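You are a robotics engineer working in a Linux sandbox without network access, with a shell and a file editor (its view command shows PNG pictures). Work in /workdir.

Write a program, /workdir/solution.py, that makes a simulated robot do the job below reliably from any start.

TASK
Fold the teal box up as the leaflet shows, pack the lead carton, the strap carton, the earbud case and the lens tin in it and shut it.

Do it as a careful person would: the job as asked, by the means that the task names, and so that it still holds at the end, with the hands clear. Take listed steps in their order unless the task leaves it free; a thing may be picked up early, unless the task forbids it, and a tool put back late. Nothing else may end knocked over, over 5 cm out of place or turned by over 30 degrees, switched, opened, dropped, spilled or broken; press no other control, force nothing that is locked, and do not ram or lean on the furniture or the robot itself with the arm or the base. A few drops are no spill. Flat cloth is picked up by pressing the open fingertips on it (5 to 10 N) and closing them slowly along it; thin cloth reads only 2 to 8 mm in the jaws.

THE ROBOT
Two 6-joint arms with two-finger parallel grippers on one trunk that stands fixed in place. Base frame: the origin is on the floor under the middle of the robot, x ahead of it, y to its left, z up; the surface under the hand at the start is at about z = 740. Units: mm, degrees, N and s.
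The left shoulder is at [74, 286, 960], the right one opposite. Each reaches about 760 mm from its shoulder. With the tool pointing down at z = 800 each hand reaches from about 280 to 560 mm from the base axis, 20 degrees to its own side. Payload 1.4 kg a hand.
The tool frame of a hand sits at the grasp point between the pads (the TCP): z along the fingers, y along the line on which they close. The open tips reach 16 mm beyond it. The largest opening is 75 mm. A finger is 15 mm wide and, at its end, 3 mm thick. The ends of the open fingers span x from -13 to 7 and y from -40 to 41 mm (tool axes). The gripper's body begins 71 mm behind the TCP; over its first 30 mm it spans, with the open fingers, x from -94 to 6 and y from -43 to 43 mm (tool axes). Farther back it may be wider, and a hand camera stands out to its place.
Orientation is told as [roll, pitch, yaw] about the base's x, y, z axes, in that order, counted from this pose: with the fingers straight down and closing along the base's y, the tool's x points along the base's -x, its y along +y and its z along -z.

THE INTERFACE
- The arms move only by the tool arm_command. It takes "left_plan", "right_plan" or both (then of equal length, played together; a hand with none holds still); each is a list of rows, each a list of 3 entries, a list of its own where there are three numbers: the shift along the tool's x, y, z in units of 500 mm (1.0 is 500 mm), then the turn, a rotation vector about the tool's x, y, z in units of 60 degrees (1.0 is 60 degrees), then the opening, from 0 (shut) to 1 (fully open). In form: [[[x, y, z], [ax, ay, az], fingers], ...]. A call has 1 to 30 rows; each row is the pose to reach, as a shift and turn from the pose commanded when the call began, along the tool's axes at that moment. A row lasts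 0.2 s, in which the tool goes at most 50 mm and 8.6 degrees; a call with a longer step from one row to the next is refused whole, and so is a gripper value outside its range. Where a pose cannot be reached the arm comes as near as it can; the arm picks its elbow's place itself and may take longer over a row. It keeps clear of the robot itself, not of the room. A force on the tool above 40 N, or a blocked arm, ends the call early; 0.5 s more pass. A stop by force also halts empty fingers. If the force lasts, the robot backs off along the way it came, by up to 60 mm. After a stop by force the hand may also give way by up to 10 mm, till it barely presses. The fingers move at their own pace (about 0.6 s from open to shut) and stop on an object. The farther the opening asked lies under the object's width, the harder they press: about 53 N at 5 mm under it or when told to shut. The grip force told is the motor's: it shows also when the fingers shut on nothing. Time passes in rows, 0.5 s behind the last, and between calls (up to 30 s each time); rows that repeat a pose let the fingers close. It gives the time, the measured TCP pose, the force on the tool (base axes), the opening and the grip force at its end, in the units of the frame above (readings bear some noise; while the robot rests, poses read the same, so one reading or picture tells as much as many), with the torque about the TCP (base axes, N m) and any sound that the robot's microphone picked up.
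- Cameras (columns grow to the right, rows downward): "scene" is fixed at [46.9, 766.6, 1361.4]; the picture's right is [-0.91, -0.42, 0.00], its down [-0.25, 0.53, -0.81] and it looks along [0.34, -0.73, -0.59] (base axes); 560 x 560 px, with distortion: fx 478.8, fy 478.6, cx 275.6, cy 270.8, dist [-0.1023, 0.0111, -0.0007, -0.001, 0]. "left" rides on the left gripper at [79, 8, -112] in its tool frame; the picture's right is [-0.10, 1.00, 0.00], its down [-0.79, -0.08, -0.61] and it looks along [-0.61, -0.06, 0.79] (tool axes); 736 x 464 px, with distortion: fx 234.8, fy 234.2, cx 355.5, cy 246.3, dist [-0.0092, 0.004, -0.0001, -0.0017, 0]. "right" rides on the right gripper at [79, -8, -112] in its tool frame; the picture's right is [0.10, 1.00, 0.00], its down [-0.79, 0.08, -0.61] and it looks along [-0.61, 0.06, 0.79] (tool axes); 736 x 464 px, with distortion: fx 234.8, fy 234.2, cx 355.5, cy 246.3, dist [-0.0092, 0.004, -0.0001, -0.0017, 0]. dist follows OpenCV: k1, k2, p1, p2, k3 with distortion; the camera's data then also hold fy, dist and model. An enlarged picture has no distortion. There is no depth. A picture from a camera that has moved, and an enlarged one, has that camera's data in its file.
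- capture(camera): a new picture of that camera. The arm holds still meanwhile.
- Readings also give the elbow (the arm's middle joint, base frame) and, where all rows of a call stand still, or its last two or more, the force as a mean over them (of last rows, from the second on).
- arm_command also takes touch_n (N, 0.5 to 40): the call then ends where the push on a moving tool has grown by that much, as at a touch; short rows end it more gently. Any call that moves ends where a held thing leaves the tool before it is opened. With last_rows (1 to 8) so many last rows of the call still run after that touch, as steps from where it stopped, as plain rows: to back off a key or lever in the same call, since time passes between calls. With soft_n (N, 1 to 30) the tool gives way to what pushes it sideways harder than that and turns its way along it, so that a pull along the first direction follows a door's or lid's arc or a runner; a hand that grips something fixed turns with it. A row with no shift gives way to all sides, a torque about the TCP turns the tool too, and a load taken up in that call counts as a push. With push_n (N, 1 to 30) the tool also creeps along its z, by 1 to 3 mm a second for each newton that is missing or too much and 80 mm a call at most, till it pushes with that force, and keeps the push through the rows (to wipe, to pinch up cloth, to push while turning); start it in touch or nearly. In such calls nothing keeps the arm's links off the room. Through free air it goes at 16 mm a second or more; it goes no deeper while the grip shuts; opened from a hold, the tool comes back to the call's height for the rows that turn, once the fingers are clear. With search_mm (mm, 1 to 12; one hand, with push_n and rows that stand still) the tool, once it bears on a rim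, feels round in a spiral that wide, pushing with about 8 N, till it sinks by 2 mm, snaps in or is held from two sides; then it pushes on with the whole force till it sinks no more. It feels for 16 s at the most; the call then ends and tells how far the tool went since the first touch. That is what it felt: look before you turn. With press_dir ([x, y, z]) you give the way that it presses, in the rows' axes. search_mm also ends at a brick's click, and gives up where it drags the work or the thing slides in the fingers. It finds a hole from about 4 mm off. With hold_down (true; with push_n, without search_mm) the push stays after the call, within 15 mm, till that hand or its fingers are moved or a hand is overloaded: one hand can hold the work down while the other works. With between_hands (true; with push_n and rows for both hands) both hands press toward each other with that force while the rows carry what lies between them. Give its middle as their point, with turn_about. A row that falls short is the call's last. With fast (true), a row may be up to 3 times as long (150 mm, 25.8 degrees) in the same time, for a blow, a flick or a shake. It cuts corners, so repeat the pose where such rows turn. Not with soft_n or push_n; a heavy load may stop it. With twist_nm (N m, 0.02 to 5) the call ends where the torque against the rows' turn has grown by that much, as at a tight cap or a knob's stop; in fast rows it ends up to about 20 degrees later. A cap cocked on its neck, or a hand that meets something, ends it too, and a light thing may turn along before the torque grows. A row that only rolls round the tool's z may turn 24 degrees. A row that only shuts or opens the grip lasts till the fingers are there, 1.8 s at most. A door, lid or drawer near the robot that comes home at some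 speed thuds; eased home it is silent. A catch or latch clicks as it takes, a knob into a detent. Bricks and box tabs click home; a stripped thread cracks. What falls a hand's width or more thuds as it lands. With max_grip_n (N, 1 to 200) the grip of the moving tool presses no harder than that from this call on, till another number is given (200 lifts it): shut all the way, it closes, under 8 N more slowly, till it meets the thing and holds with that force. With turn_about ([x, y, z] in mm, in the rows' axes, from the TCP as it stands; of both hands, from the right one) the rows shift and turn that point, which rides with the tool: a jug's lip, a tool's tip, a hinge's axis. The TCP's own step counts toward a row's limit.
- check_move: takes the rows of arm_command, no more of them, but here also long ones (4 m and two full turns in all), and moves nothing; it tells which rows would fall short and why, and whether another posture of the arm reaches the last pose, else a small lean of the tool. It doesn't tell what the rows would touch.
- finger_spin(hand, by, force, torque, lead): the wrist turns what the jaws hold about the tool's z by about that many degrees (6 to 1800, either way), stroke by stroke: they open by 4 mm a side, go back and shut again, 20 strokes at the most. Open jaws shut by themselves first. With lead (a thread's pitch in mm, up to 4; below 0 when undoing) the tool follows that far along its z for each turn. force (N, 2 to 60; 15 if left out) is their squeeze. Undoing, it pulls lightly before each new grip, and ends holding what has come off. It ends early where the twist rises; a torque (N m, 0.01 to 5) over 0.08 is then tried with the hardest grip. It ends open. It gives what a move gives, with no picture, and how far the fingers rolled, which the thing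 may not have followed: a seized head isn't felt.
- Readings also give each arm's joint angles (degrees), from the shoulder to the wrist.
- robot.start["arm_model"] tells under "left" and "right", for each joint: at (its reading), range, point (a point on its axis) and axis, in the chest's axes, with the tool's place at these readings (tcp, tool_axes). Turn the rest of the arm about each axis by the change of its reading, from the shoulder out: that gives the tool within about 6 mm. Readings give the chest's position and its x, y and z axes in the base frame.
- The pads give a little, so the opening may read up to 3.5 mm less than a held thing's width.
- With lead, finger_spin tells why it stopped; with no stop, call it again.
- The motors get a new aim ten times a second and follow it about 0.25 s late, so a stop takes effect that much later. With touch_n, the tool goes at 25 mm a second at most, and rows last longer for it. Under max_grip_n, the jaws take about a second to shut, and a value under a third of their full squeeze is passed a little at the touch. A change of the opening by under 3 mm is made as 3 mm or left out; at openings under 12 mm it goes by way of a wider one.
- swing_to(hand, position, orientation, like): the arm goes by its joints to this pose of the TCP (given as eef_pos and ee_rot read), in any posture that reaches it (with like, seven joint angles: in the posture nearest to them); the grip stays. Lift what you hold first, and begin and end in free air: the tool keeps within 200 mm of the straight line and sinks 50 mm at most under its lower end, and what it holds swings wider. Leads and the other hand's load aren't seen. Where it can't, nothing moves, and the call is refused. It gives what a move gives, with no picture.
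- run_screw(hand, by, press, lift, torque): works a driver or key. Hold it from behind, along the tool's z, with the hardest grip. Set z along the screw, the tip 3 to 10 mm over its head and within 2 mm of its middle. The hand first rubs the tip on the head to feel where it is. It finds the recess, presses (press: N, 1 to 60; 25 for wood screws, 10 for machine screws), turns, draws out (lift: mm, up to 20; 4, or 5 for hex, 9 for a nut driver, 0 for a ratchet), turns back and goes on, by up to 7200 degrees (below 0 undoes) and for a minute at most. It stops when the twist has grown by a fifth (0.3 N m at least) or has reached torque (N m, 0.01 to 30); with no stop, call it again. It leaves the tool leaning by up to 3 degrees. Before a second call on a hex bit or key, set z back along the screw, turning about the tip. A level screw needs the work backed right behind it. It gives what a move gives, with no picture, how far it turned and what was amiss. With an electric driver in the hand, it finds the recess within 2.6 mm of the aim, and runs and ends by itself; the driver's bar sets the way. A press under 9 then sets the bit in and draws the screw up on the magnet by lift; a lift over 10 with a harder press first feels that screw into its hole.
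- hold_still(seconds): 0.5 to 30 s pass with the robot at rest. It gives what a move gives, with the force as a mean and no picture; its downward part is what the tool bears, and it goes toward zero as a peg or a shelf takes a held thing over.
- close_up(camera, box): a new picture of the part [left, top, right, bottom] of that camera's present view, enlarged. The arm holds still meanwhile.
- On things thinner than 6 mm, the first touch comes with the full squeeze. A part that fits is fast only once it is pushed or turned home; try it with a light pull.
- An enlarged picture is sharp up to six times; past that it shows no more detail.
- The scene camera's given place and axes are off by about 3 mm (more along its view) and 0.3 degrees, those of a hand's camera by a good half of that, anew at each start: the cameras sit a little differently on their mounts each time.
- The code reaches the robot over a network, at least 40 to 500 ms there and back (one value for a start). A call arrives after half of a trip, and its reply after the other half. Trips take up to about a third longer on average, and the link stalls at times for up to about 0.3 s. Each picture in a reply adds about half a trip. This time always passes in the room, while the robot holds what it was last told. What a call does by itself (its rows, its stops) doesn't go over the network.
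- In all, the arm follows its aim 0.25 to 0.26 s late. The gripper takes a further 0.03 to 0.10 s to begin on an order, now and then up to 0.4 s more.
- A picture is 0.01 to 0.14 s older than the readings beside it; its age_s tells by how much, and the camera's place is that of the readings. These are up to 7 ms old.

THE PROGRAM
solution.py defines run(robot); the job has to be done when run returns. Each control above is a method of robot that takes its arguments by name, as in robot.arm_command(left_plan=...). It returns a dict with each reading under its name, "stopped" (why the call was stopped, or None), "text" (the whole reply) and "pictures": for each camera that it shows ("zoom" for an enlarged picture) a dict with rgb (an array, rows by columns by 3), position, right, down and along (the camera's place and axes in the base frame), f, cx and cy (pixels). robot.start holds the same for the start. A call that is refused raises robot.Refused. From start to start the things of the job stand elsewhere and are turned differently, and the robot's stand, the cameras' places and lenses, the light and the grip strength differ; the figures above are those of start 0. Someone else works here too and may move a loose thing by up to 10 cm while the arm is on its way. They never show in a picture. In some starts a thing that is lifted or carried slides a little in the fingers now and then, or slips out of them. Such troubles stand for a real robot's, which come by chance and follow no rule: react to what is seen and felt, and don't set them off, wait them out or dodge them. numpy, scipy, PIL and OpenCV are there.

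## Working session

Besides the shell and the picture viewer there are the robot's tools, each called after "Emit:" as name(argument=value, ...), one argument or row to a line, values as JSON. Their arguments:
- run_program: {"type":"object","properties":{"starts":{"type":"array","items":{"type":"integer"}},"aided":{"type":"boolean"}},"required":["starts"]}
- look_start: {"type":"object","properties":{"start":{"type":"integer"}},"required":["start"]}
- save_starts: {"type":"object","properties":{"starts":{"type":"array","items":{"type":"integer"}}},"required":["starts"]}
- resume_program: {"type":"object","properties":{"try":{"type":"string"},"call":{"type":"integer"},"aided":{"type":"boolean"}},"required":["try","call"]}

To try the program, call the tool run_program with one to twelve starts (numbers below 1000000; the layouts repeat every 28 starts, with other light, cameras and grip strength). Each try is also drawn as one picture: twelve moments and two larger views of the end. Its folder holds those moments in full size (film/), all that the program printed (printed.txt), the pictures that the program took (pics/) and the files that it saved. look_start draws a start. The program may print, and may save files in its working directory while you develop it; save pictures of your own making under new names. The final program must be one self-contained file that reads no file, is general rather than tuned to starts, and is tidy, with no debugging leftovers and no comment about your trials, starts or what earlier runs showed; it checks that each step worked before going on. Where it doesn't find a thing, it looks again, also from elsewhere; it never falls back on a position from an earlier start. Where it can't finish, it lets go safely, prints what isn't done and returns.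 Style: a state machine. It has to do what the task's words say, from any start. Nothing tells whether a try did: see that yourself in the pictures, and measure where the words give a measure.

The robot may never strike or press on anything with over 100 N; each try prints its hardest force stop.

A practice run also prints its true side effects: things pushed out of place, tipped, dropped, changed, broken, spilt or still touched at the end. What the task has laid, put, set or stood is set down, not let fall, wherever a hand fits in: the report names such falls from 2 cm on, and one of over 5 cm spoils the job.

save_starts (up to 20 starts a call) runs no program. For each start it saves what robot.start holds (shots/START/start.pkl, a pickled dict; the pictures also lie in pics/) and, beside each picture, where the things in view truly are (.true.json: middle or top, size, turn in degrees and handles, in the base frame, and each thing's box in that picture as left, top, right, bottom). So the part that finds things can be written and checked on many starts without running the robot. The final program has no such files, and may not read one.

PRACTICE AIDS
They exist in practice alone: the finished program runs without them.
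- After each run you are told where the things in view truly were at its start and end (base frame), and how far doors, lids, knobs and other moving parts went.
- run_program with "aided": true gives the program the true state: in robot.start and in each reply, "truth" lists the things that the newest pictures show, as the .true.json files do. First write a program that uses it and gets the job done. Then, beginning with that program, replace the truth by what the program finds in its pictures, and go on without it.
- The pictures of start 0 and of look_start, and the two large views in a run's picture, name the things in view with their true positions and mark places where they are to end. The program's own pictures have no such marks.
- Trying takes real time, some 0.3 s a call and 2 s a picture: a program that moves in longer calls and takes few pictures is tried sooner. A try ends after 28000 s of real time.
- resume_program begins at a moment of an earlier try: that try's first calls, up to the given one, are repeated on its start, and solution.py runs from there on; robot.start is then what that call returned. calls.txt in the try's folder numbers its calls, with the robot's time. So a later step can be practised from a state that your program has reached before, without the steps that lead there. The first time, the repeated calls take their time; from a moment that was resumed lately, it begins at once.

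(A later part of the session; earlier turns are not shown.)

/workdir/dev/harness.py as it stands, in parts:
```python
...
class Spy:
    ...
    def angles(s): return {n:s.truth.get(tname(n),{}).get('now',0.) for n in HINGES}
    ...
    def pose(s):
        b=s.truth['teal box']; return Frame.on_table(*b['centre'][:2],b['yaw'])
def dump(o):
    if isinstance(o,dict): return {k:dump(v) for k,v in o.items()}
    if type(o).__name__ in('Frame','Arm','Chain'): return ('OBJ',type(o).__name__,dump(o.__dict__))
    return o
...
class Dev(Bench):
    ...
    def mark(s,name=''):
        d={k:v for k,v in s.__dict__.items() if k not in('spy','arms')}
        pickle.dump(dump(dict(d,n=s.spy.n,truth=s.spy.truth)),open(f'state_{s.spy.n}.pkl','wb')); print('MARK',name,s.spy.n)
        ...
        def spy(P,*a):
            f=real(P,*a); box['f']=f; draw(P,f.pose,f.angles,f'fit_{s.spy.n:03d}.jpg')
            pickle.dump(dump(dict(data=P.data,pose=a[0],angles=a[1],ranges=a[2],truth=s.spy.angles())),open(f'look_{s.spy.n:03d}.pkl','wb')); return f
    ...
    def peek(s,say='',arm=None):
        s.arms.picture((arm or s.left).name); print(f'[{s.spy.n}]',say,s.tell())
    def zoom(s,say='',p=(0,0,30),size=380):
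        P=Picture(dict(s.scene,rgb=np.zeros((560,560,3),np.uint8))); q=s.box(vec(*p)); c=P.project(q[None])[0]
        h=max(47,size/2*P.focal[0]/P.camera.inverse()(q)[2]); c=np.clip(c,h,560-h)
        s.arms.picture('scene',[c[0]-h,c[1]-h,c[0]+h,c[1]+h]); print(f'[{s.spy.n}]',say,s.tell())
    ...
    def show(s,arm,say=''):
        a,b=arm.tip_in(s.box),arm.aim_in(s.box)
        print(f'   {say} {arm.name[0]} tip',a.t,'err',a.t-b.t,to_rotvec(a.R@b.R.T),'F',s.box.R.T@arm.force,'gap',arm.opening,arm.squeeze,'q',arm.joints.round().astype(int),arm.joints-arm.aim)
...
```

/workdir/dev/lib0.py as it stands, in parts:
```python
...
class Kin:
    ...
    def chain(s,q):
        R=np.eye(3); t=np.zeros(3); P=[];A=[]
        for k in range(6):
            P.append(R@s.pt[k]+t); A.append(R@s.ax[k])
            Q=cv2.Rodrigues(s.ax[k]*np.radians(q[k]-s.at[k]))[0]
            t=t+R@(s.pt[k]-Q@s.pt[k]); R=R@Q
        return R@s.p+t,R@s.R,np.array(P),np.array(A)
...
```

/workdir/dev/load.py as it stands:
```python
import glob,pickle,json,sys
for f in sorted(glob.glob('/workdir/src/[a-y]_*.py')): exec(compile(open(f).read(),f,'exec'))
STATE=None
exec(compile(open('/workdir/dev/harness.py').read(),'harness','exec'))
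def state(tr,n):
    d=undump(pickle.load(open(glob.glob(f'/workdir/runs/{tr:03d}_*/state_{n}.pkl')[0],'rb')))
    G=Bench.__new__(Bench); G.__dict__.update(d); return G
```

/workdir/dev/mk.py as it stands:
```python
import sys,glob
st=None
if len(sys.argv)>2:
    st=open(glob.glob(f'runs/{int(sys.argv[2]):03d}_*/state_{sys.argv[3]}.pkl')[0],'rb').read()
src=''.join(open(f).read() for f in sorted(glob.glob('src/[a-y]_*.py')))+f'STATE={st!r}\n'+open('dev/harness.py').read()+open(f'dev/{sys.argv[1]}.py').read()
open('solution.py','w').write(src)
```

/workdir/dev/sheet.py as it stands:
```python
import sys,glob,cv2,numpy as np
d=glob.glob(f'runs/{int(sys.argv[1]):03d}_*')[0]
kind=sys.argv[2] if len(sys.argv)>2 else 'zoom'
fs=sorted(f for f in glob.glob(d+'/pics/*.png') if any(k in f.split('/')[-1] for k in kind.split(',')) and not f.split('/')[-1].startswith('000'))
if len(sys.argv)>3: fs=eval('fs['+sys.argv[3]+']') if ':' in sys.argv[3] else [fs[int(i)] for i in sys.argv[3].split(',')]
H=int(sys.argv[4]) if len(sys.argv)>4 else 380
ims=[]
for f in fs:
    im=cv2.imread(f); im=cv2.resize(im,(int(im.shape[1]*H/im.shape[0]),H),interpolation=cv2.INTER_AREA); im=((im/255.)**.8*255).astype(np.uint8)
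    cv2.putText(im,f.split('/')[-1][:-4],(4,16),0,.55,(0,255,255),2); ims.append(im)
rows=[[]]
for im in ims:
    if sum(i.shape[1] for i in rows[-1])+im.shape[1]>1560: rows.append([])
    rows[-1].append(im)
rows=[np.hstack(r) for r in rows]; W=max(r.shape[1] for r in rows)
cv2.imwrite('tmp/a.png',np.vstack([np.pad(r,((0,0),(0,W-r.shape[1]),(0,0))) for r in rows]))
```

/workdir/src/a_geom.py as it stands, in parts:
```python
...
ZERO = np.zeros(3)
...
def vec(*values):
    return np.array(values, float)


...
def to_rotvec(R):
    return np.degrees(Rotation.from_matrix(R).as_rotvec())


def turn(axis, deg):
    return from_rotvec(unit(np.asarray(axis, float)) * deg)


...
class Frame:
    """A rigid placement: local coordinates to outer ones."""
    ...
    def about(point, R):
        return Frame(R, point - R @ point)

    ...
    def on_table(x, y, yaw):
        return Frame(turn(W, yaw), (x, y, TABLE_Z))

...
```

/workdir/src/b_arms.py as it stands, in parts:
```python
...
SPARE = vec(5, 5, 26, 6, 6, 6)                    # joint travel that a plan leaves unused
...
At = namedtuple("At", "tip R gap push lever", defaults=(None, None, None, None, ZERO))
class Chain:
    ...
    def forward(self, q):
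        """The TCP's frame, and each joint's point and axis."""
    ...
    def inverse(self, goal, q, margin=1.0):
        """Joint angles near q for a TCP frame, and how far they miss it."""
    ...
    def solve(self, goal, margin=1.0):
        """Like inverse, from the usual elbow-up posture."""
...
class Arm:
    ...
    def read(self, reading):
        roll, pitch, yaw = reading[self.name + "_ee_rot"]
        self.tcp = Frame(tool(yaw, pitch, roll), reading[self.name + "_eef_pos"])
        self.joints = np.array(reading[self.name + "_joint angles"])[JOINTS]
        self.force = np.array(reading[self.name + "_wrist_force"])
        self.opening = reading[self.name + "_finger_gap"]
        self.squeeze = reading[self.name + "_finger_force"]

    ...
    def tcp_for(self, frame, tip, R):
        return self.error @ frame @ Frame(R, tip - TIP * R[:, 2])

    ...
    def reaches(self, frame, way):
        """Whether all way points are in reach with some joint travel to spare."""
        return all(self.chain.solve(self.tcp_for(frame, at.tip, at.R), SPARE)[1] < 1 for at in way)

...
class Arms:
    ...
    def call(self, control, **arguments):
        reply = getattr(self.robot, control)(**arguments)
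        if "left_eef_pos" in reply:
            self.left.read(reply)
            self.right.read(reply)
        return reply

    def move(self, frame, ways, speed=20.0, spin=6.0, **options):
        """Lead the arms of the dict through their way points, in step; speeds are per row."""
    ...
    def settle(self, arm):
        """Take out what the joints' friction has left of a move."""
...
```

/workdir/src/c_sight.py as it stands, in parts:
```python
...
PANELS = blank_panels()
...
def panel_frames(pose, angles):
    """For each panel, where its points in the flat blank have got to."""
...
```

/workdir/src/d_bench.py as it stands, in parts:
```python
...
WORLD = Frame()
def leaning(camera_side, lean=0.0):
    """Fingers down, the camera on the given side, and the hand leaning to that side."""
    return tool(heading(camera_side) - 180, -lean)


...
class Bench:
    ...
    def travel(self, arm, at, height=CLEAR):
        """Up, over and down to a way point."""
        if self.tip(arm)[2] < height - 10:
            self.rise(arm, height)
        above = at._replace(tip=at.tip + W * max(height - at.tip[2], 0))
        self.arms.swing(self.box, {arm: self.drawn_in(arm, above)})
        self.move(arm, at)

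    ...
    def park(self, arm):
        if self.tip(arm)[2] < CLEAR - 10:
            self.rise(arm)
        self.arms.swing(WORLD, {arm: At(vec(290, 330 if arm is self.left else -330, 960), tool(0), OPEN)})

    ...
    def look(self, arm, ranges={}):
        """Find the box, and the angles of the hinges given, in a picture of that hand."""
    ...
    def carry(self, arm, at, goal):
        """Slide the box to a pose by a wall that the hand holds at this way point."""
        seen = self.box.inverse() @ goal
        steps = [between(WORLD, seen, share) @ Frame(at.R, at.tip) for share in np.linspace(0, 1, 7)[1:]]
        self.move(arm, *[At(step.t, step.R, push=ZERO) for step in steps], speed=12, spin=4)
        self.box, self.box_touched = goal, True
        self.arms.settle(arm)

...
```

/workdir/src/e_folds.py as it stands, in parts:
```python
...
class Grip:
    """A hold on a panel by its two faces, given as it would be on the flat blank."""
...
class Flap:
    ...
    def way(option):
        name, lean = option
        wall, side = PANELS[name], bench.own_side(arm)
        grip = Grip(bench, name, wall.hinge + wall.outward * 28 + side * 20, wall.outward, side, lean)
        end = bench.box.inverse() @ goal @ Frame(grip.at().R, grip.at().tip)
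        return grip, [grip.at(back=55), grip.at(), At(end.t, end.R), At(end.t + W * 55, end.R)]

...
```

```bash
cd /workdir; cat > dev/e34.py <<'E'
def run(robot):
    G=Dev(robot); R=G.right; L=G.left
    G.box=G.spy.pose(); L.error=Frame(); R.error=Frame(); G.box_touched=False
    G.angles.update({'front':90,'top':90,'inner':90,'left front ear':90,'right front ear':90,'left back ear':88,'right back ear':83,'left side':90,'right side':90})
    p=PANELS['back']; Rg=leaning(G.near,15); spot=vec(-20,-73.4,26)
    def at(a,gap=0.,back=0.,f=0.):
        T=Frame.about(p.hinge,turn(p.axis,-a))@Frame(Rg,spot)
        tip=T(-W*back)
        return At(tip,T.R,gap,-W*f,p.hinge-tip)
    G.travel(L,at(0,40.,70)); G.look(L); G.move(L,at(0,40.,45),at(0,40.)); G.arms.settle(L); G.move(L,*[at(0)]*4); G.show(L)
    for part in ((8,16,24,32,40),(50,60),(70,80)):
        G.move(L,*[at(a,f=1+a*.11) for a in part],speed=12,spin=4); G.show(L); G.zoom(str(part[-1]),p=(0,80,60),size=480)
    G.arms.call('hold_still',seconds=6); G.peek('held')
    G.move(L,*[at(a,f=max(0,(a-45)*.25)) for a in (70,60,50,40,30,20,10,0)],speed=14,spin=5)
    G.move(L,at(0,40.),at(0,40.),at(0,40.,70)); G.box_touched=True; G.angles['back']=45
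    G.look(L,{'back':(20,70),'lid':(-20,20)}); G.park(L); G.zoom(p=(0,80,60),size=480); G.mark()
E
python3 dev/mk.py e34 75 331
```

```text
(no output)
```

Emit:
resume_program(
  try="075_start26",
  call=331,
  aided=true,
)

```text
start 26: the program ran to its end; ended at 665 s after 20 calls; force stops 0; side effects: none; picture: runs/076_start26/film.png
truly, at the start (base frame, mm): teal box middle [451.0, 101.0, 741.0], turned 1.0 degrees; lead carton middle [348.0, -240.0, 750.0], turned 31.0 degrees; teal box inside top [451.0, 102.0, 743.0], turned 1.0 degrees; strap carton middle [307.0, -84.0, 748.0], turned 18.0 degrees; earbud case middle [502.0, -375.0, 750.0], turned 60.0 degrees; lens tin middle [497.0, -198.0, 749.0], turned 52.0 degrees; teal box left front ear middle [331.0, -5.0, 741.0], turned to -0.0 degrees (shut 90.0, open 0.0); teal box left side middle [328.0, 98.0, 741.0], turned to 0.0 degrees (shut 90.0, open 0.0); teal box front wall middle [454.0, -3.0, 741.0], turned to -0.0 degrees (shut 90.0, open 0.0); teal box left back ear middle [326.0, 200.0, 741.0], turned to 0.0 degrees (shut 90.0, open 0.0); teal box wall top middle [455.0, -32.0, 741.0], turned to -0.0 degrees (shut 90.0, open 0.0); teal box inner wall middle [455.0, -62.0, 741.0], turned to -0.0 degrees (shut 90.0, open 0.0); teal box back wall middle [449.0, 204.0, 741.0], turned to -0.0 degrees (shut 90.0, open 0.0); yellow lead middle [337.0, -535.0, 742.0]; small yellow plug middle [457.0, -511.0, 744.0], turned -90.0 degrees; teal box left lid wing middle [334.0, 302.0, 741.0], turned to 0.0 degrees (shut 90.0, open 0.0)
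truly, at the end (base frame, mm): teal box middle [377.0, 2.0, 741.0], turned -6.0 degrees; lead carton middle [348.0, -240.0, 750.0], turned 31.0 degrees; teal box inside top [377.0, 4.0, 743.0], turned -6.0 degrees; strap carton middle [234.0, -187.0, 748.0], turned -9.0 degrees; earbud case middle [502.0, -375.0, 750.0], turned 60.0 degrees; lens tin middle [497.0, -198.0, 749.0], turned 52.0 degrees; teal box lid flap middle [406.0, 262.0, 858.0], turned to 0.1 degrees (shut 90.0, open 0.0); teal box left lid wing middle [286.0, 198.0, 810.0], turned to 0.2 degrees (shut 90.0, open 0.0); teal box lid middle [397.0, 183.0, 808.0], turned to -0.5 degrees (shut 90.0, open 0.0); yellow lead middle [337.0, -535.0, 742.0]; teal box right lid wing middle [509.0, 173.0, 810.0], turned to 0.2 degrees (shut 90.0, open 0.0); small yellow plug middle [457.0, -511.0, 744.0], turned -90.0 degrees; teal box left back ear middle [318.0, 83.0, 768.0], turned to 87.3 degrees (shut 90.0, open 0.0); teal box back wall middle [388.0, 100.0, 756.0], turned to 32.5 degrees (shut 90.0, open 0.0); teal box wall top middle [369.0, -71.0, 795.0], turned to 86.5 degrees (shut 90.0, open 0.0); large yellow plug middle [458.0, -559.0, 744.0], turned -90.0 degrees
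truly, parts that move: teal box left front ear turns from 90 (shut) to 0 (open) degrees: -0 at the start, -0 to 90.2 on the way, 89.6 at the end; teal box left side turns from 90 (shut) to 0 (open) degrees: 0 at the start, 0 to 89.3 on the way, 89.3 at the end; teal box front wall turns from 90 (shut) to 0 (open) degrees: -0 at the start, -0 to 90.5 on the way, 89.5 at the end; teal box left back ear turns from 90 (shut) to 0 (open) degrees: 0 at the start, 0 to 88.8 on the way, 87.3 at the end; teal box wall top turns from 90 (shut) to 0 (open) degrees: -0 at the start, -0 to 90.5 on the way, 86.5 at the end; teal box inner wall turns from 90 (shut) to 0 (open) degrees: -0 at the start, -0 to 109.7 on the way, 92.7 at the end; teal box back wall turns from 90 (shut) to 0 (open) degrees: -0 at the start, -0 to 77.5 on the way, 32.5 at the end; teal box left lid wing turns from 90 (shut) to 0 (open) degrees: 0 at the start, 0 to 0.2 on the way, 0.2 at the end
    l tip [-20.7 -75.2  27. ] err [-0.7 -1.8  1. ] [-0.5  0.2 -0.5] F [-2.2  4.3  0.4] gap 8.8 57.1 q [ 52  50  78  42 100  44] [ 0.1 -0.1  0.1 -0.2 -0.5 -0.3]
    l tip [-24.7 -19.  107.6] err [-4.7  3.4 -9. ] [ 2.   0.5 -0. ] F [ 1.5 -1.1  3.3] gap 8.8 56.7 q [ 33  22 117   9  65  39] [ 0.5  0.4  0.5  0.7  1.6 -0.6]
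[339] 40 front=90 top=89 inner=91 back=36 LS=89 LFE=90 LBE=88 RS=89 RBE=85 [377  32 786] -6.0 36
    l tip [-24.9  24.8 137.5] err [-4.9  1.9 -6.1] [1.2 0.6 0. ] F [-1.7  0.9 10.2] gap 8.8 56.7 q [ 19  19 129  -7  42  40] [ 0.2 -0.1  0.6  1.2  1.  -1. ]
[341] 60 front=90 top=90 inner=91 back=56 LS=89 LFE=90 LBE=87 RS=89 RBE=87 [380  51 805] -6.0 56
    l tip [-23.5  76.5 150.5] err [-3.5  1.7 -2.9] [ 0.   0.4 -0.3] F [-1.5  3.1 12.2] gap 9.0 57.2 q [  6  28 137 -37  17  52] [-0.4  0.1  0.3  1.4 -0.6 -1.4]
[343] 80 front=90 top=90 inner=91 back=77 LS=89 LFE=90 LBE=89 RS=89 RBE=89 [383  76 816] -6.0 77
[345] held front=90 top=90 inner=91 back=78 LS=89 LFE=90 LBE=89 RS=89 RBE=89 [384  76 816] -6.0 77
[348] l 151 0.61 back=28 lid=5 | true front=90 top=86 inner=93 back=32 LS=89 LFE=90 LBE=87 RS=89 RBE=84 [377   2 741] -6.0 
[351]  top=86 back=32 LBE=87 [377   2 741] -6.0 
MARK  351
```

```bash
cd /workdir; python3 dev/sheet.py 76 zoom : 380
```

```text
(no output)
```

View /workdir/tmp/a.png

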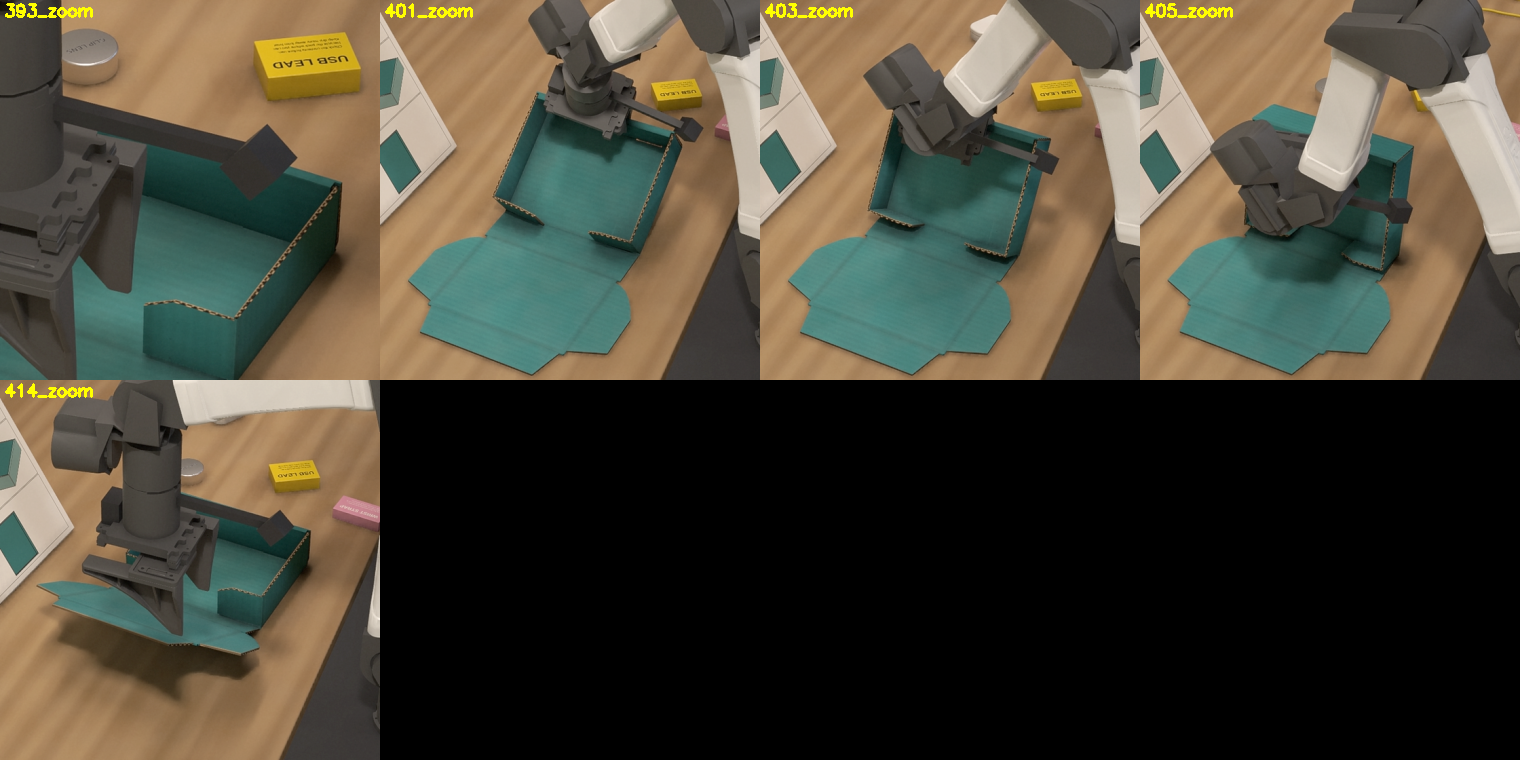

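```bash
cd /workdir; cat > dev/t17.py <<'E'
exec(open('/workdir/dev/load.py').read())
G=state(76,351); R=G.right; L=G.left; L.error=R.error=Frame()
def rng(ok): return (ok[0],ok[-1]) if ok else None
for pose in ((377,2,-6),(410,20,15),(420,0,-10)):
 G.box=Frame.on_table(*pose); print(pose)
 for b,l in ((32,0),(45,15),(50,30)):
  G.angles.update(back=b,lid=l)
  for name in ('left wing','right wing'):
    p=PANELS[name]; spot=p.outward*118+V*238; s=''
    for cs in (-1,1):
      for lean in (-15,0,15):
        g=Grip(G,name,spot,V,cs*p.outward,lean)
        s+=f' c{cs} l{lean} {rng([a for a in range(-30,181,15) if L.reaches(G.box,[g.at({name:a})])])}'
    print('  ',b,l,name,s)
E
python3 dev/t17.py
```

```text
(377, 2, -6)
   32 0 left wing  c-1 l-15 (-30, 180) c-1 l0 (-30, 180) c-1 l15 (-30, 180) c1 l-15 (-30, 150) c1 l0 (-30, 150) c1 l15 (-30, 150)
   32 0 right wing  c-1 l-15 (75, 105) c-1 l0 (75, 90) c-1 l15 (-30, 75) c1 l-15 (60, 75) c1 l0 (45, 180) c1 l15 (60, 180)
   45 15 left wing  c-1 l-15 (45, 180) c-1 l0 (60, 180) c-1 l15 (75, 180) c1 l-15 (-30, 105) c1 l0 (-30, 105) c1 l15 (-30, 105)
   45 15 right wing  c-1 l-15 (90, 120) c-1 l0 (75, 120) c-1 l15 (-30, 105) c1 l-15 (75, 120) c1 l0 (75, 180) c1 l15 (75, 180)
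   50 30 left wing  c-1 l-15 (30, 180) c-1 l0 (45, 180) c-1 l15 (45, 180) c1 l-15 (-30, 90) c1 l0 (-30, 90) c1 l15 (-30, 75)
   50 30 right wing  c-1 l-15 (105, 135) c-1 l0 (105, 120) c-1 l15 (-30, 120) c1 l-15 (90, 105) c1 l0 (90, 180) c1 l15 (90, 180)
(410, 20, 15)
   32 0 left wing  c-1 l-15 (60, 180) c-1 l0 (60, 180) c-1 l15 (90, 180) c1 l-15 (-30, 105) c1 l0 (-30, 120) c1 l15 (-30, 105)
   32 0 right wing  c-1 l-15 (15, 135) c-1 l0 (-30, 120) c-1 l15 (-30, 90) c1 l-15 (75, 180) c1 l0 (75, 180) c1 l15 (75, 180)
   45 15 left wing  c-1 l-15 (15, 180) c-1 l0 (30, 180) c-1 l15 (45, 180) c1 l-15 (-30, 75) c1 l0 (-30, 75) c1 l15 (-30, 60)
   45 15 right wing  c-1 l-15 (-30, 135) c-1 l0 (-30, 135) c-1 l15 (-30, 120) c1 l-15 (90, 180) c1 l0 (90, 180) c1 l15 (90, 180)
   50 30 left wing  c-1 l-15 (0, 180) c-1 l0 (15, 180) c-1 l15 (30, 180) c1 l-15 (-30, 60) c1 l0 (-30, 60) c1 l15 (-30, 45)
   50 30 right wing  c-1 l-15 (105, 150) c-1 l0 (-30, 150) c-1 l15 (-30, 135) c1 l-15 (-30, 165) c1 l0 (105, 180) c1 l15 (105, 180)
(420, 0, -10)
   32 0 left wing  c-1 l-15 (-30, 135) c-1 l0 (-30, 180) c-1 l15 (-30, 180) c1 l-15 (-30, 150) c1 l0 (-30, 150) c1 l15 (-30, 150)
   32 0 right wing  c-1 l-15 (105, 105) c-1 l0 None c-1 l15 None c1 l-15 None c1 l0 None c1 l15 (135, 180)
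   45 15 left wing  c-1 l-15 (60, 180) c-1 l0 (75, 180) c-1 l15 (75, 180) c1 l-15 (-30, 120) c1 l0 (-30, 120) c1 l15 (-30, 105)
   45 15 right wing  c-1 l-15 (120, 120) c-1 l0 None c-1 l15 None c1 l-15 (75, 75) c1 l0 None c1 l15 (135, 180)
   50 30 left wing  c-1 l-15 (45, 135) c-1 l0 (45, 180) c-1 l15 (60, 180) c1 l-15 (-30, 105) c1 l0 (-30, 90) c1 l15 (-30, 90)
   50 30 right wing  c-1 l-15 None c-1 l0 None c-1 l15 None c1 l-15 (75, 75) c1 l0 None c1 l15 (150, 180)
```

```bash
cd /workdir; cat > dev/t18.py <<'E'
exec(open('/workdir/dev/load.py').read())
G=state(76,351); R=G.right; L=G.left; L.error=R.error=Frame()
t,p,a=L.chain.forward(vec(0,40,95,35,90,0)); print(p.round(),a.round(2),t.t.round())
def rng(ok):
    if not ok or 0 not in ok: return '-'
    k=0
    while k+15 in ok: k+=15
    return k
G.angles.update(back=32,lid=0)
for x in (380,410,440):
 for y in (-60,0,60,120):
  s=''
  for yaw in (-15,0,15,30):
   G.box=Frame.on_table(x,y,yaw); s+=f' | {yaw:3d}:'
   for name in ('left wing','right wing'):
    p=PANELS[name]; spot=p.outward*118+V*238; best=[]
    for cs in (-1,1):
      b=0
      for lean in (-15,0,15):
        g=Grip(G,name,spot,V,cs*p.outward,lean); k=-15
        while k<165 and L.reaches(G.box,[g.at({name:k+15})]): k+=15
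        b=max(b,k)
      best.append(b)
    s+=f' {best[0]:3d}/{best[1]:3d}'
  print(x,f'{y:4d}',s)
E
python3 dev/t18.py
```

```text
[[  60.  300.  919.]
 [  80.  300.  960.]
 [ 250.  300. 1162.]
 [ 465.  300. 1031.]
 [ 517.  300.  965.]
 [ 484.  300.  924.]] [[ 0.   0.  -1. ]
 [ 0.   1.   0. ]
 [ 0.   1.  -0. ]
 [ 0.   1.  -0. ]
 [ 1.  -0.   0.2]
 [-0.2  0.   1. ]] [464. 300. 787.]
380  -60  | -15:   0/135   0/  0 |   0:   0/120 105/  0 |  15:   0/ 60 150/  0 |  30:   0/  0 150/  0
380    0  | -15:   0/150   0/  0 |   0:   0/135  75/  0 |  15:   0/105 135/  0 |  30:   0/  0 150/  0
380   60  | -15:   0/165   0/  0 |   0:   0/150  60/  0 |  15:   0/150 105/  0 |  30:   0/ 75 135/  0
380  120  | -15:   0/105   0/  0 |   0:   0/165  30/  0 |  15:   0/165  90/  0 |  30:   0/150 120/  0
410  -60  | -15:   0/135   0/  0 |   0:   0/120  90/  0 |  15:   0/ 75 150/  0 |  30:   0/  0 165/  0
410    0  | -15:   0/150   0/  0 |   0:   0/135  75/  0 |  15:   0/105 135/  0 |  30:   0/  0 150/  0
410   60  | -15:   0/120   0/  0 |   0:   0/150  60/  0 |  15:   0/135 105/  0 |  30:   0/ 75 150/  0
410  120  | -15:   0/  0   0/  0 |   0:   0/165   0/  0 |  15:   0/150  90/  0 |  30:   0/135 120/  0
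440  -60  | -15:   0/135   0/  0 |   0:   0/120  90/  0 |  15:   0/ 75 135/  0 |  30:   0/  0 165/  0
440    0  | -15:   0/150   0/  0 |   0:   0/135  75/  0 |  15:   0/105 120/  0 |  30:   0/ 15 165/  0
440   60  | -15:   0/105   0/  0 |   0:   0/150   0/  0 |  15:   0/135 105/  0 |  30:   0/ 75 150/  0
440  120  | -15:   0/  0   0/  0 |   0:   0/165   0/  0 |  15:   0/150  75/  0 |  30:   0/120 135/  0
```

```bash
cd /workdir; cat > dev/t19.py <<'E'
exec(open('/workdir/dev/load.py').read())
G=state(76,351); R=G.right; L=G.left; L.error=R.error=Frame()
G.angles.update(back=int(sys.argv[1]),lid=int(sys.argv[2]))
def follow(arm,way):
    q,m=arm.chain.solve(arm.tcp_for(G.box,way[0].tip,way[0].R),SPARE); n=0; wr=[]
    if m>1: return 0,q
    for at in way[1:]:
        q2,m=arm.chain.inverse(arm.tcp_for(G.box,at.tip,at.R),q,SPARE)
        if m>1 or abs(q2-q).max()>45: break
        q=q2; n+=1
    return n,q
for x in (390,430,470):
 for y in (-40,20,80,140):
  s=''
  for yaw in (15,25,35,45):
   G.box=Frame.on_table(x,y,yaw); s+=f' | {yaw:3d}:'
   for name in ('left wing','right wing'):
    p=PANELS[name]; spot=p.outward*120+V*238; b=(0,0,0)
    for lean in (-30,-15,0,15):
        g=Grip(G,name,spot,V,-p.outward,lean); n,q=follow(L,[g.at({name:15},back=50)]+[g.at({name:a}) for a in range(15,166,15)])
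        b=max(b,(n*15,-abs(lean),lean))
    s+=f' {b[0]:3d}({b[2]:3d})'
  print(x,f'{y:4d}',s)
E
python3 dev/t19.py 32 0; echo; python3 dev/t19.py 42 15
```

```text
390  -40  |  15:   0(  0) 150(-15) |  25: 165(-30) 150(  0) |  35: 165(-30) 150( 15) |  45: 150(-30) 165(-30)
390   20  |  15:   0(  0) 105(  0) |  25:   0(  0) 150(-15) |  35: 165(-30) 135(  0) |  45: 165(-30) 135(-30)
390   80  |  15:   0(  0)  90(  0) |  25:   0(  0) 105(  0) |  35: 165(-30) 135(-15) |  45: 165(-30) 120(  0)
390  140  |  15:   0(  0)  60( 15) |  25:   0(  0)  90(  0) |  35:   0(  0) 105(  0) |  45: 165(-30) 135(-15)
430  -40  |  15:   0(  0) 135(  0) |  25:   0(  0) 165(-15) |  35: 165(-15) 165(  0) |  45: 165(-30) 165(-30)
430   20  |  15:   0(  0) 120(  0) |  25:   0(  0) 150(-15) |  35: 165(-30) 150(  0) |  45: 165(-30) 150(-30)
430   80  |  15:   0(  0) 105(  0) |  25:   0(  0) 105(  0) |  35:   0(  0) 150(-15) |  45: 165(-30) 135(  0)
430  140  |  15:   0(  0)  60( 15) |  25:   0(  0)  90(  0) |  35:   0(  0) 105(  0) |  45:   0(  0) 135(-15)
470  -40  |  15:   0(  0) 135(  0) |  25:   0(  0) 165(-15) |  35: 165(-30) 165(  0) |  45: 165(-15) 165( 15)
470   20  |  15:   0(  0) 120(  0) |  25:   0(  0) 150(-15) |  35: 165(-30) 165(-15) |  45: 165(-15) 150(  0)
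470   80  |  15:   0(  0)  90( 15) |  25:   0(  0) 120(  0) |  35:   0(  0) 150(-15) |  45: 165(-30) 150(  0)
470  140  |  15:   0(  0)  60( 15) |  25:   0(  0) 105(  0) |  35:   0(  0) 120(  0) |  45:   0(  0) 150(-15)

390  -40  |  15: 165(  0) 150(  0) |  25: 165(  0) 165(-15) |  35: 165(  0) 165(  0) |  45: 165(  0) 165(  0)
390   20  |  15: 165(-15) 135(  0) |  25: 165(  0) 150(  0) |  35: 165(  0) 165(  0) |  45: 165(  0) 165(  0)
390   80  |  15: 165(-30) 120(  0) |  25: 165(  0) 135(  0) |  35: 165(  0) 165(-15) |  45: 165(  0) 165(  0)
390  140  |  15:   0(  0) 105(  0) |  25: 165(-15) 120(  0) |  35: 165(  0) 150(-15) |  45: 165(  0) 165(-15)
430  -40  |  15: 165(  0) 135(  0) |  25: 165(  0) 165(-15) |  35: 165(  0) 165(  0) |  45: 165(  0) 165(  0)
430   20  |  15: 165(-15) 135(  0) |  25: 165(  0) 150(  0) |  35: 165(  0) 165(  0) |  45: 165(  0) 165(  0)
430   80  |  15: 165(-30) 120(  0) |  25: 165(-15) 135(  0) |  35: 165(  0) 150(  0) |  45: 165(  0) 165(  0)
430  140  |  15:   0(  0) 105( 15) |  25: 165(-30) 120(  0) |  35: 165(  0) 135(  0) |  45: 165(  0) 165(-15)
470  -40  |  15: 165(-15) 135( 15) |  25: 165(  0) 150(  0) |  35: 165(  0) 165(  0) |  45: 165(  0) 165(  0)
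470   20  |  15: 165(-15) 120( 15) |  25: 165(  0) 135(  0) |  35: 165(  0) 165(-15) |  45: 165(  0) 165(  0)
470   80  |  15: 150(-30) 105( 15) |  25: 165(-15) 135(  0) |  35: 165(  0) 150(  0) |  45: 165(  0) 165(  0)
470  140  |  15:   0(  0) 105( 15) |  25: 165(-30) 120(  0) |  35: 165(-15) 135(  0) |  45: 165(  0) 165(-15)
```

```bash
cd /workdir; cat > dev/e35.py <<'E'
def on_wall(bench,gap=0.,back=0.,lean=15,u=-20):
    R=leaning(bench.near,lean); return At(vec(u,-73.4,26)-R[:,2]*back,R,gap,ZERO)
def take_wall(G,arm,lean=15,u=-20):
    G.travel(arm,on_wall(G,40.,70,lean,u)); G.look(arm); G.move(arm,on_wall(G,40.,45,lean,u),on_wall(G,40.,0,lean,u)); G.arms.settle(arm); G.move(arm,*[At(gap=0.)]*4); G.box_touched=True; G.show(arm)
def behind_lid(G,b,l,d,e,F=0.,off=0.,lean=0):
    fr=panel_frames(WORLD,{**G.angles,'back':b,'lid':l})['lid']; n=fr.R[:,2]
    return At(fr(vec(0,129.7+d,0))-n*(3+off),turn(U,e-90)@leaning(G.near,lean),0.,n*F)
def run(robot):
    G=Dev(robot); R=G.right; L=G.left; G.angles.update(back=32,lid=0)
    take_wall(G,R,0,0); G.carry(R,on_wall(G,lean=0,u=0),Frame.on_table(410,0,30)); G.move(R,At(push=-W*10)); G.mark()
    a=behind_lid(G,32,0,135,20,off=18); out=a._replace(tip=a.tip-a.R[:,2]*90)
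    G.travel(L,out,190); G.zoom(p=(0,80,60),size=480)
    try: G.look(L,{'back':(15,60)})
    except Trouble as e: print(e)
    G.move(L,a)
    for w in ([(35,0,135,20,0),(50,5,120,22,1)],[(70,15,80,25,2)],[(80,21,60,28,3),(90,28,45,30,4)]):
        G.move(L,*[behind_lid(G,*x) for x in w],speed=10); G.show(L); G.peek(str(w[-1]),R)
    G.zoom(p=(0,80,60),size=480); G.arms.call('hold_still',seconds=6); G.peek('held',R)
    G.move(L,*[behind_lid(G,*x) for x in [(70,20,70,25,1),(50,15,100,22,0),(35,8,125,20,0)]],speed=14)
    G.move(L,At(G.tip(L)-a.R[:,2]*100)); G.angles.update(back=42,lid=15); G.arms.call('hold_still',seconds=3); G.peek('free',R);G.zoom(p=(0,80,60),size=480); G.mark()
E
python3 dev/mk.py e35 76 351
```

```text
(no output)
```

Emit:
resume_program(
  try="076_start26",
  call=351,
  aided=true,
)

```text
start 26: the program crashed; ended at 683 s after 10 calls; force stops 0; side effects: order box front is still touched; order box inner is still touched; picture: runs/077_start26/film.png
truly, at the start (base frame, mm): teal box middle [451.0, 101.0, 741.0], turned 1.0 degrees; lead carton middle [348.0, -240.0, 750.0], turned 31.0 degrees; teal box inside top [451.0, 102.0, 743.0], turned 1.0 degrees; strap carton middle [307.0, -84.0, 748.0], turned 18.0 degrees; earbud case middle [502.0, -375.0, 750.0], turned 60.0 degrees; lens tin middle [497.0, -198.0, 749.0], turned 52.0 degrees; teal box left front ear middle [331.0, -5.0, 741.0], turned to -0.0 degrees (shut 90.0, open 0.0); teal box left side middle [328.0, 98.0, 741.0], turned to 0.0 degrees (shut 90.0, open 0.0); teal box front wall middle [454.0, -3.0, 741.0], turned to -0.0 degrees (shut 90.0, open 0.0); teal box left back ear middle [326.0, 200.0, 741.0], turned to 0.0 degrees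 (shut 90.0, open 0.0); teal box wall top middle [455.0, -32.0, 741.0], turned to -0.0 degrees (shut 90.0, open 0.0); teal box inner wall middle [455.0, -62.0, 741.0], turned to -0.0 degrees (shut 90.0, open 0.0); teal box back wall middle [449.0, 204.0, 741.0], turned to -0.0 degrees (shut 90.0, open 0.0); yellow lead middle [337.0, -535.0, 742.0]; small yellow plug middle [457.0, -511.0, 744.0], turned -90.0 degrees; teal box left lid wing middle [334.0, 302.0, 741.0], turned to 0.0 degrees (shut 90.0, open 0.0)
truly, at the end (base frame, mm): teal box middle [411.0, 1.0, 741.0], turned 30.0 degrees; lead carton middle [348.0, -240.0, 750.0], turned 31.0 degrees; teal box inside top [410.0, 2.0, 743.0], turned 30.0 degrees; strap carton middle [234.0, -187.0, 748.0], turned -9.0 degrees; earbud case middle [502.0, -375.0, 750.0], turned 60.0 degrees; lens tin middle [497.0, -198.0, 749.0], turned 52.0 degrees; teal box wall top middle [448.0, -63.0, 795.0], turned to 86.5 degrees (shut 90.0, open 0.0); teal box inner wall middle [447.0, -60.0, 769.0], turned to 94.0 degrees (shut 90.0, open 0.0); teal box front wall middle [450.0, -66.0, 768.0], turned to 89.6 degrees (shut 90.0, open 0.0); teal box left front ear middle [390.0, -97.0, 768.0], turned to 89.6 degrees (shut 90.0, open 0.0); teal box lid flap middle [279.0, 226.0, 857.0], turned to 0.1 degrees (shut 90.0, open 0.0); teal box left side middle [328.0, -48.0, 768.0], turned to 89.3 degrees (shut 90.0, open 0.0); teal box right side middle [495.0, 50.0, 768.0], turned to 89.2 degrees (shut 90.0, open 0.0); teal box left back ear middle [315.0, 31.0, 768.0], turned to 87.3 degrees (shut 90.0, open 0.0); teal box right back ear middle [431.0, 101.0, 768.0], turned to 84.3 degrees (shut 90.0, open 0.0); teal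 box back wall middle [361.0, 86.0, 756.0], turned to 32.3 degrees (shut 90.0, open 0.0)
truly, parts that move: teal box left front ear turns from 90 (shut) to 0 (open) degrees: -0 at the start, -0 to 89.6 on the way, 89.6 at the end; teal box left side turns from 90 (shut) to 0 (open) degrees: 0 at the start, 0 to 89.3 on the way, 89.3 at the end; teal box front wall turns from 90 (shut) to 0 (open) degrees: -0 at the start, -0 to 90.5 on the way, 89.6 at the end; teal box left back ear turns from 90 (shut) to 0 (open) degrees: 0 at the start, 0 to 88.8 on the way, 87.3 at the end; teal box wall top turns from 90 (shut) to 0 (open) degrees: -0 at the start, -0 to 89.8 on the way, 86.5 at the end; teal box inner wall turns from 90 (shut) to 0 (open) degrees: -0 at the start, -0 to 94 on the way, 94 at the end; teal box back wall turns from 90 (shut) to 0 (open) degrees: -0 at the start, -0 to 77.5 on the way, 32.3 at the end; teal box left lid wing turns from 90 (shut) to 0 (open) degrees: 0 at the start, 0 to 0.2 on the way, 0.2 at the end
    r tip [  3.1 -73.1  25.6] err [ 3.1  0.3 -0.4] [ 0.  -0.7 -0.4] F [1.5 1.8 0.5] gap 8.8 57.0 q [32 42 93 44 88 39] [-0.1 -0.1 -0.  -0.5  0.4  0.4]
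MARK  360
Traceback (most recent call last):
  File "solution.py", line 1069, in run
    G.travel(L,out,190); G.zoom(p=(0,80,60),size=480)
    ~~~~~~~~^^^^^^^^^^^
  File "solution.py", line 658, in travel
    self.arms.swing(self.box, {arm: self.drawn_in(arm, above)})
    ~~~~~~~~~~~~~~~^^^^^^^^^^^^^^^^^^^^^^^^^^^^^^^^^^^^^^^^^^^^
  File "solution.py", line 269, in swing
    self.play({arm: arm.across(frame, at) for arm, at in goals.items()})
    ~~~~~~~~~^^^^^^^^^^^^^^^^^^^^^^^^^^^^^^^^^^^^^^^^^^^^^^^^^^^^^^^^^^^
  File "solution.py", line 306, in play
    raise Trouble(f"a move ended early: {reply['stopped'] or why[0]}")
<run_path>.Trouble: a move ended early: left hand out of reach, approached as far as the arm can: row 10 (row 10: the arm would meet the robot's body; short by 2.0 mm and 5.0 degrees)
```

```bash
cd /workdir; tail -3 runs/077_start26/log.txt; cat dev/e30.py | head -20; cat > dev/e36.py <<'E'
import re
def rows_for(arm,qs):
    back=arm.told.inverse(); return [[(back(p.t)/500).tolist(),(to_rotvec(back.R@p.R)/60).tolist(),1.0] for p in (arm.chain.forward(q)[0] for q in qs)]
def run(robot):
    G=Dev(robot); L=G.left; R=G.right; G.park(R); G.park(L); rng=np.random.default_rng(0); out=[]
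    for k in range(260):
        while True:
            q=vec(rng.uniform(-40,100),rng.uniform(-30,80),rng.uniform(70,170),rng.uniform(-85,85),rng.uniform(12,168),rng.uniform(-110,110))
            t,p,a=L.chain.forward(q)
            if 740<t.t[2]<1050 and t.t[0]>130 and t.R[2,2]<0.1 and t.t[0]<400 and p[4][2]>800: break
        qs=[L.aim+s*(q-L.aim) for s in np.linspace(0,1,21)[1:]]
        try: r=robot.check_move(left_plan=rows_for(L,qs)); txt=r['text']
        except robot.Refused as e: txt='REF '+str(e)
        out.append((qs,txt))
        if k<4: print(q,txt[:500])
    pickle.dump(out,open('survey.pkl','wb'))
E
python3 dev/mk.py e36
```

```text
359 r n=2 p=[446.3, -57.0, 786.3] r=[2.1, -1.1, 30.3] F=[-4.0, -3.1, -0.6] g=8.8,56.7 q=[31 61 57 61 88  1] e=[-0.1 -0.  -0.4  0.1  0.1 -0.3]  
360 r n=2 p=[445.8, -57.5, 781.9] r=[2.1, -0.7, 30.3] F=[-3.9, -4.6, 7.6] g=8.8,56.7 q=[31 62 57 61 88  1] e=[-0.1  0.6 -0.5  0.   0.2 -0.3]  
361 l n=12 p=[229.2, 302.1, 933.0] r=[-59.8, 2.8, 20.8] F=[1.7, 0.2, 0.1] g=0.0,29.4 q=[-43   9 130  76  38 -38] e=[ 6.6 -1.3 -4.6  0.   9.9  6. ]  
def snd(G): return [l for l in G.spy.last['text'].splitlines() if 'sound' in l.lower() or 'click' in l]
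def check(G,arm,ats):
    back=arm.told.inverse(); rows=[]
    for at in ats:
        p=arm.tcp_for(G.box,at.tip,at.R)
        rows.append([(back(p.t)/500).tolist(),(to_rotvec(back.R@p.R)/60).tolist(),0.])
    return G.spy.check_move(**{arm.name+'_plan':rows})['text']
def run(robot):
    G=Dev(robot); R=G.right; L=G.left
    def mv(arm,say,*w,**o):
        try: G.move(arm,*w,**o)
        except Trouble as e: print(e)
        s=snd(G); G.peek(f'{say} {s}',R); G.show(arm)
    G.rise(L)
    G.move(R,At(vec(0,-72,34),leaning(G.near,0),24.,ZERO),At(),At(),At(vec(-50,-72,34),leaning(G.near,10)),At(vec(-50,-72,20)),speed=4)
    mv(R,'pinch',*[At(gap=0.)]*5); G.mark()
    first=True
    for name,Rf in (('cam under',lambda l:leaning(V,l)),('cam -u',lambda l:turn(U,-l)@leaning(-U,0)),('cam +u',lambda l:turn(U,-l)@leaning(U,0)),('cam over',lambda l:leaning(-V,-l))):
        for lean in (15,30,45):
            out=[]
```

Emit:
run_program(
  starts=[26],
  aided=true,
)

```text
start 26: the program ran to its end; ended at 53 s after 262 calls; force stops 0; side effects: none; picture: runs/078_start26/film.png
truly, at the start (base frame, mm): teal box middle [451.0, 101.0, 741.0], turned 1.0 degrees; lead carton middle [348.0, -240.0, 750.0], turned 31.0 degrees; teal box inside top [451.0, 102.0, 743.0], turned 1.0 degrees; strap carton middle [307.0, -84.0, 748.0], turned 18.0 degrees; earbud case middle [502.0, -375.0, 750.0], turned 60.0 degrees; lens tin middle [497.0, -198.0, 749.0], turned 52.0 degrees; teal box left front ear middle [331.0, -5.0, 741.0], turned to -0.0 degrees (shut 90.0, open 0.0); teal box left side middle [328.0, 98.0, 741.0], turned to 0.0 degrees (shut 90.0, open 0.0); teal box front wall middle [454.0, -3.0, 741.0], turned to -0.0 degrees (shut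 90.0, open 0.0); teal box left back ear middle [326.0, 200.0, 741.0], turned to 0.0 degrees (shut 90.0, open 0.0); teal box wall top middle [455.0, -32.0, 741.0], turned to -0.0 degrees (shut 90.0, open 0.0); teal box inner wall middle [455.0, -62.0, 741.0], turned to -0.0 degrees (shut 90.0, open 0.0); teal box back wall middle [449.0, 204.0, 741.0], turned to -0.0 degrees (shut 90.0, open 0.0); yellow lead middle [337.0, -535.0, 742.0]; small yellow plug middle [457.0, -511.0, 744.0], turned -90.0 degrees; teal box left lid wing middle [334.0, 302.0, 741.0], turned to 0.0 degrees (shut 90.0, open 0.0)
truly, at the end (base frame, mm): teal box middle [451.0, 101.0, 741.0], turned 1.0 degrees; lead carton middle [348.0, -240.0, 750.0], turned 31.0 degrees; teal box inside top [451.0, 102.0, 743.0], turned 1.0 degrees; strap carton middle [307.0, -84.0, 748.0], turned 18.0 degrees; earbud case middle [502.0, -375.0, 750.0], turned 60.0 degrees; lens tin middle [497.0, -198.0, 749.0], turned 52.0 degrees; teal box left lid wing middle [334.0, 302.0, 741.0], turned to 0.0 degrees (shut 90.0, open 0.0); teal box left back ear middle [326.0, 200.0, 741.0], turned to 0.0 degrees (shut 90.0, open 0.0); teal box lid middle [446.0, 302.0, 741.0], turned to 0.0 degrees (shut 90.0, open 0.0); teal box lid flap middle [444.0, 395.0, 741.0], turned to 0.0 degrees (shut 90.0, open 0.0); teal box back wall middle [449.0, 204.0, 741.0], turned to -0.0 degrees (shut 90.0, open 0.0); yellow lead middle [337.0, -535.0, 742.0]; teal box left side middle [328.0, 98.0, 741.0], turned to 0.0 degrees (shut 90.0, open 0.0); small yellow plug middle [457.0, -511.0, 744.0], turned -90.0 degrees; teal box right lid wing middle [558.0, 308.0, 741.0], turned to 0.0 degrees (shut 90.0, open 0.0);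 large yellow plug middle [458.0, -559.0, 744.0], turned -90.0 degrees
truly, parts that move: teal box left front ear turns from 90 (shut) to 0 (open) degrees: -0 at the start, -0 to -0 on the way, -0 at the end; teal box left side turns from 90 (shut) to 0 (open) degrees: 0 at the start, 0 to 0 on the way, 0 at the end; teal box front wall turns from 90 (shut) to 0 (open) degrees: -0 at the start, -0 to -0 on the way, -0 at the end; teal box left back ear turns from 90 (shut) to 0 (open) degrees: 0 at the start, 0 to 0 on the way, 0 at the end; teal box wall top turns from 90 (shut) to 0 (open) degrees: -0 at the start, -0 to -0 on the way, -0 at the end; teal box inner wall turns from 90 (shut) to 0 (open) degrees: -0 at the start, -0 to -0 on the way, -0 at the end; teal box back wall turns from 90 (shut) to 0 (open) degrees: -0 at the start, -0 to -0 on the way, -0 at the end; teal box left lid wing turns from 90 (shut) to 0 (open) degrees: 0 at the start, 0 to 0 on the way, 0 at the end
[  44.9   50.2  124.4   74.   139.3 -109.4] left hand would fall short: row 20 (row 20: the arm would meet the robot's body; short by 3.0 mm and 114.0 degrees; another posture of the arm reaches the last pose)
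[ 43.2   7.2 109.2  66.3  47.4  27.1] every row is in reach
[  7.1 -13.5 115.   50.4  48.  -98.6] every row is in reach
[ -34.3   50.5  131.4  -80.2  124.2 -106.5] every row is in reach
```

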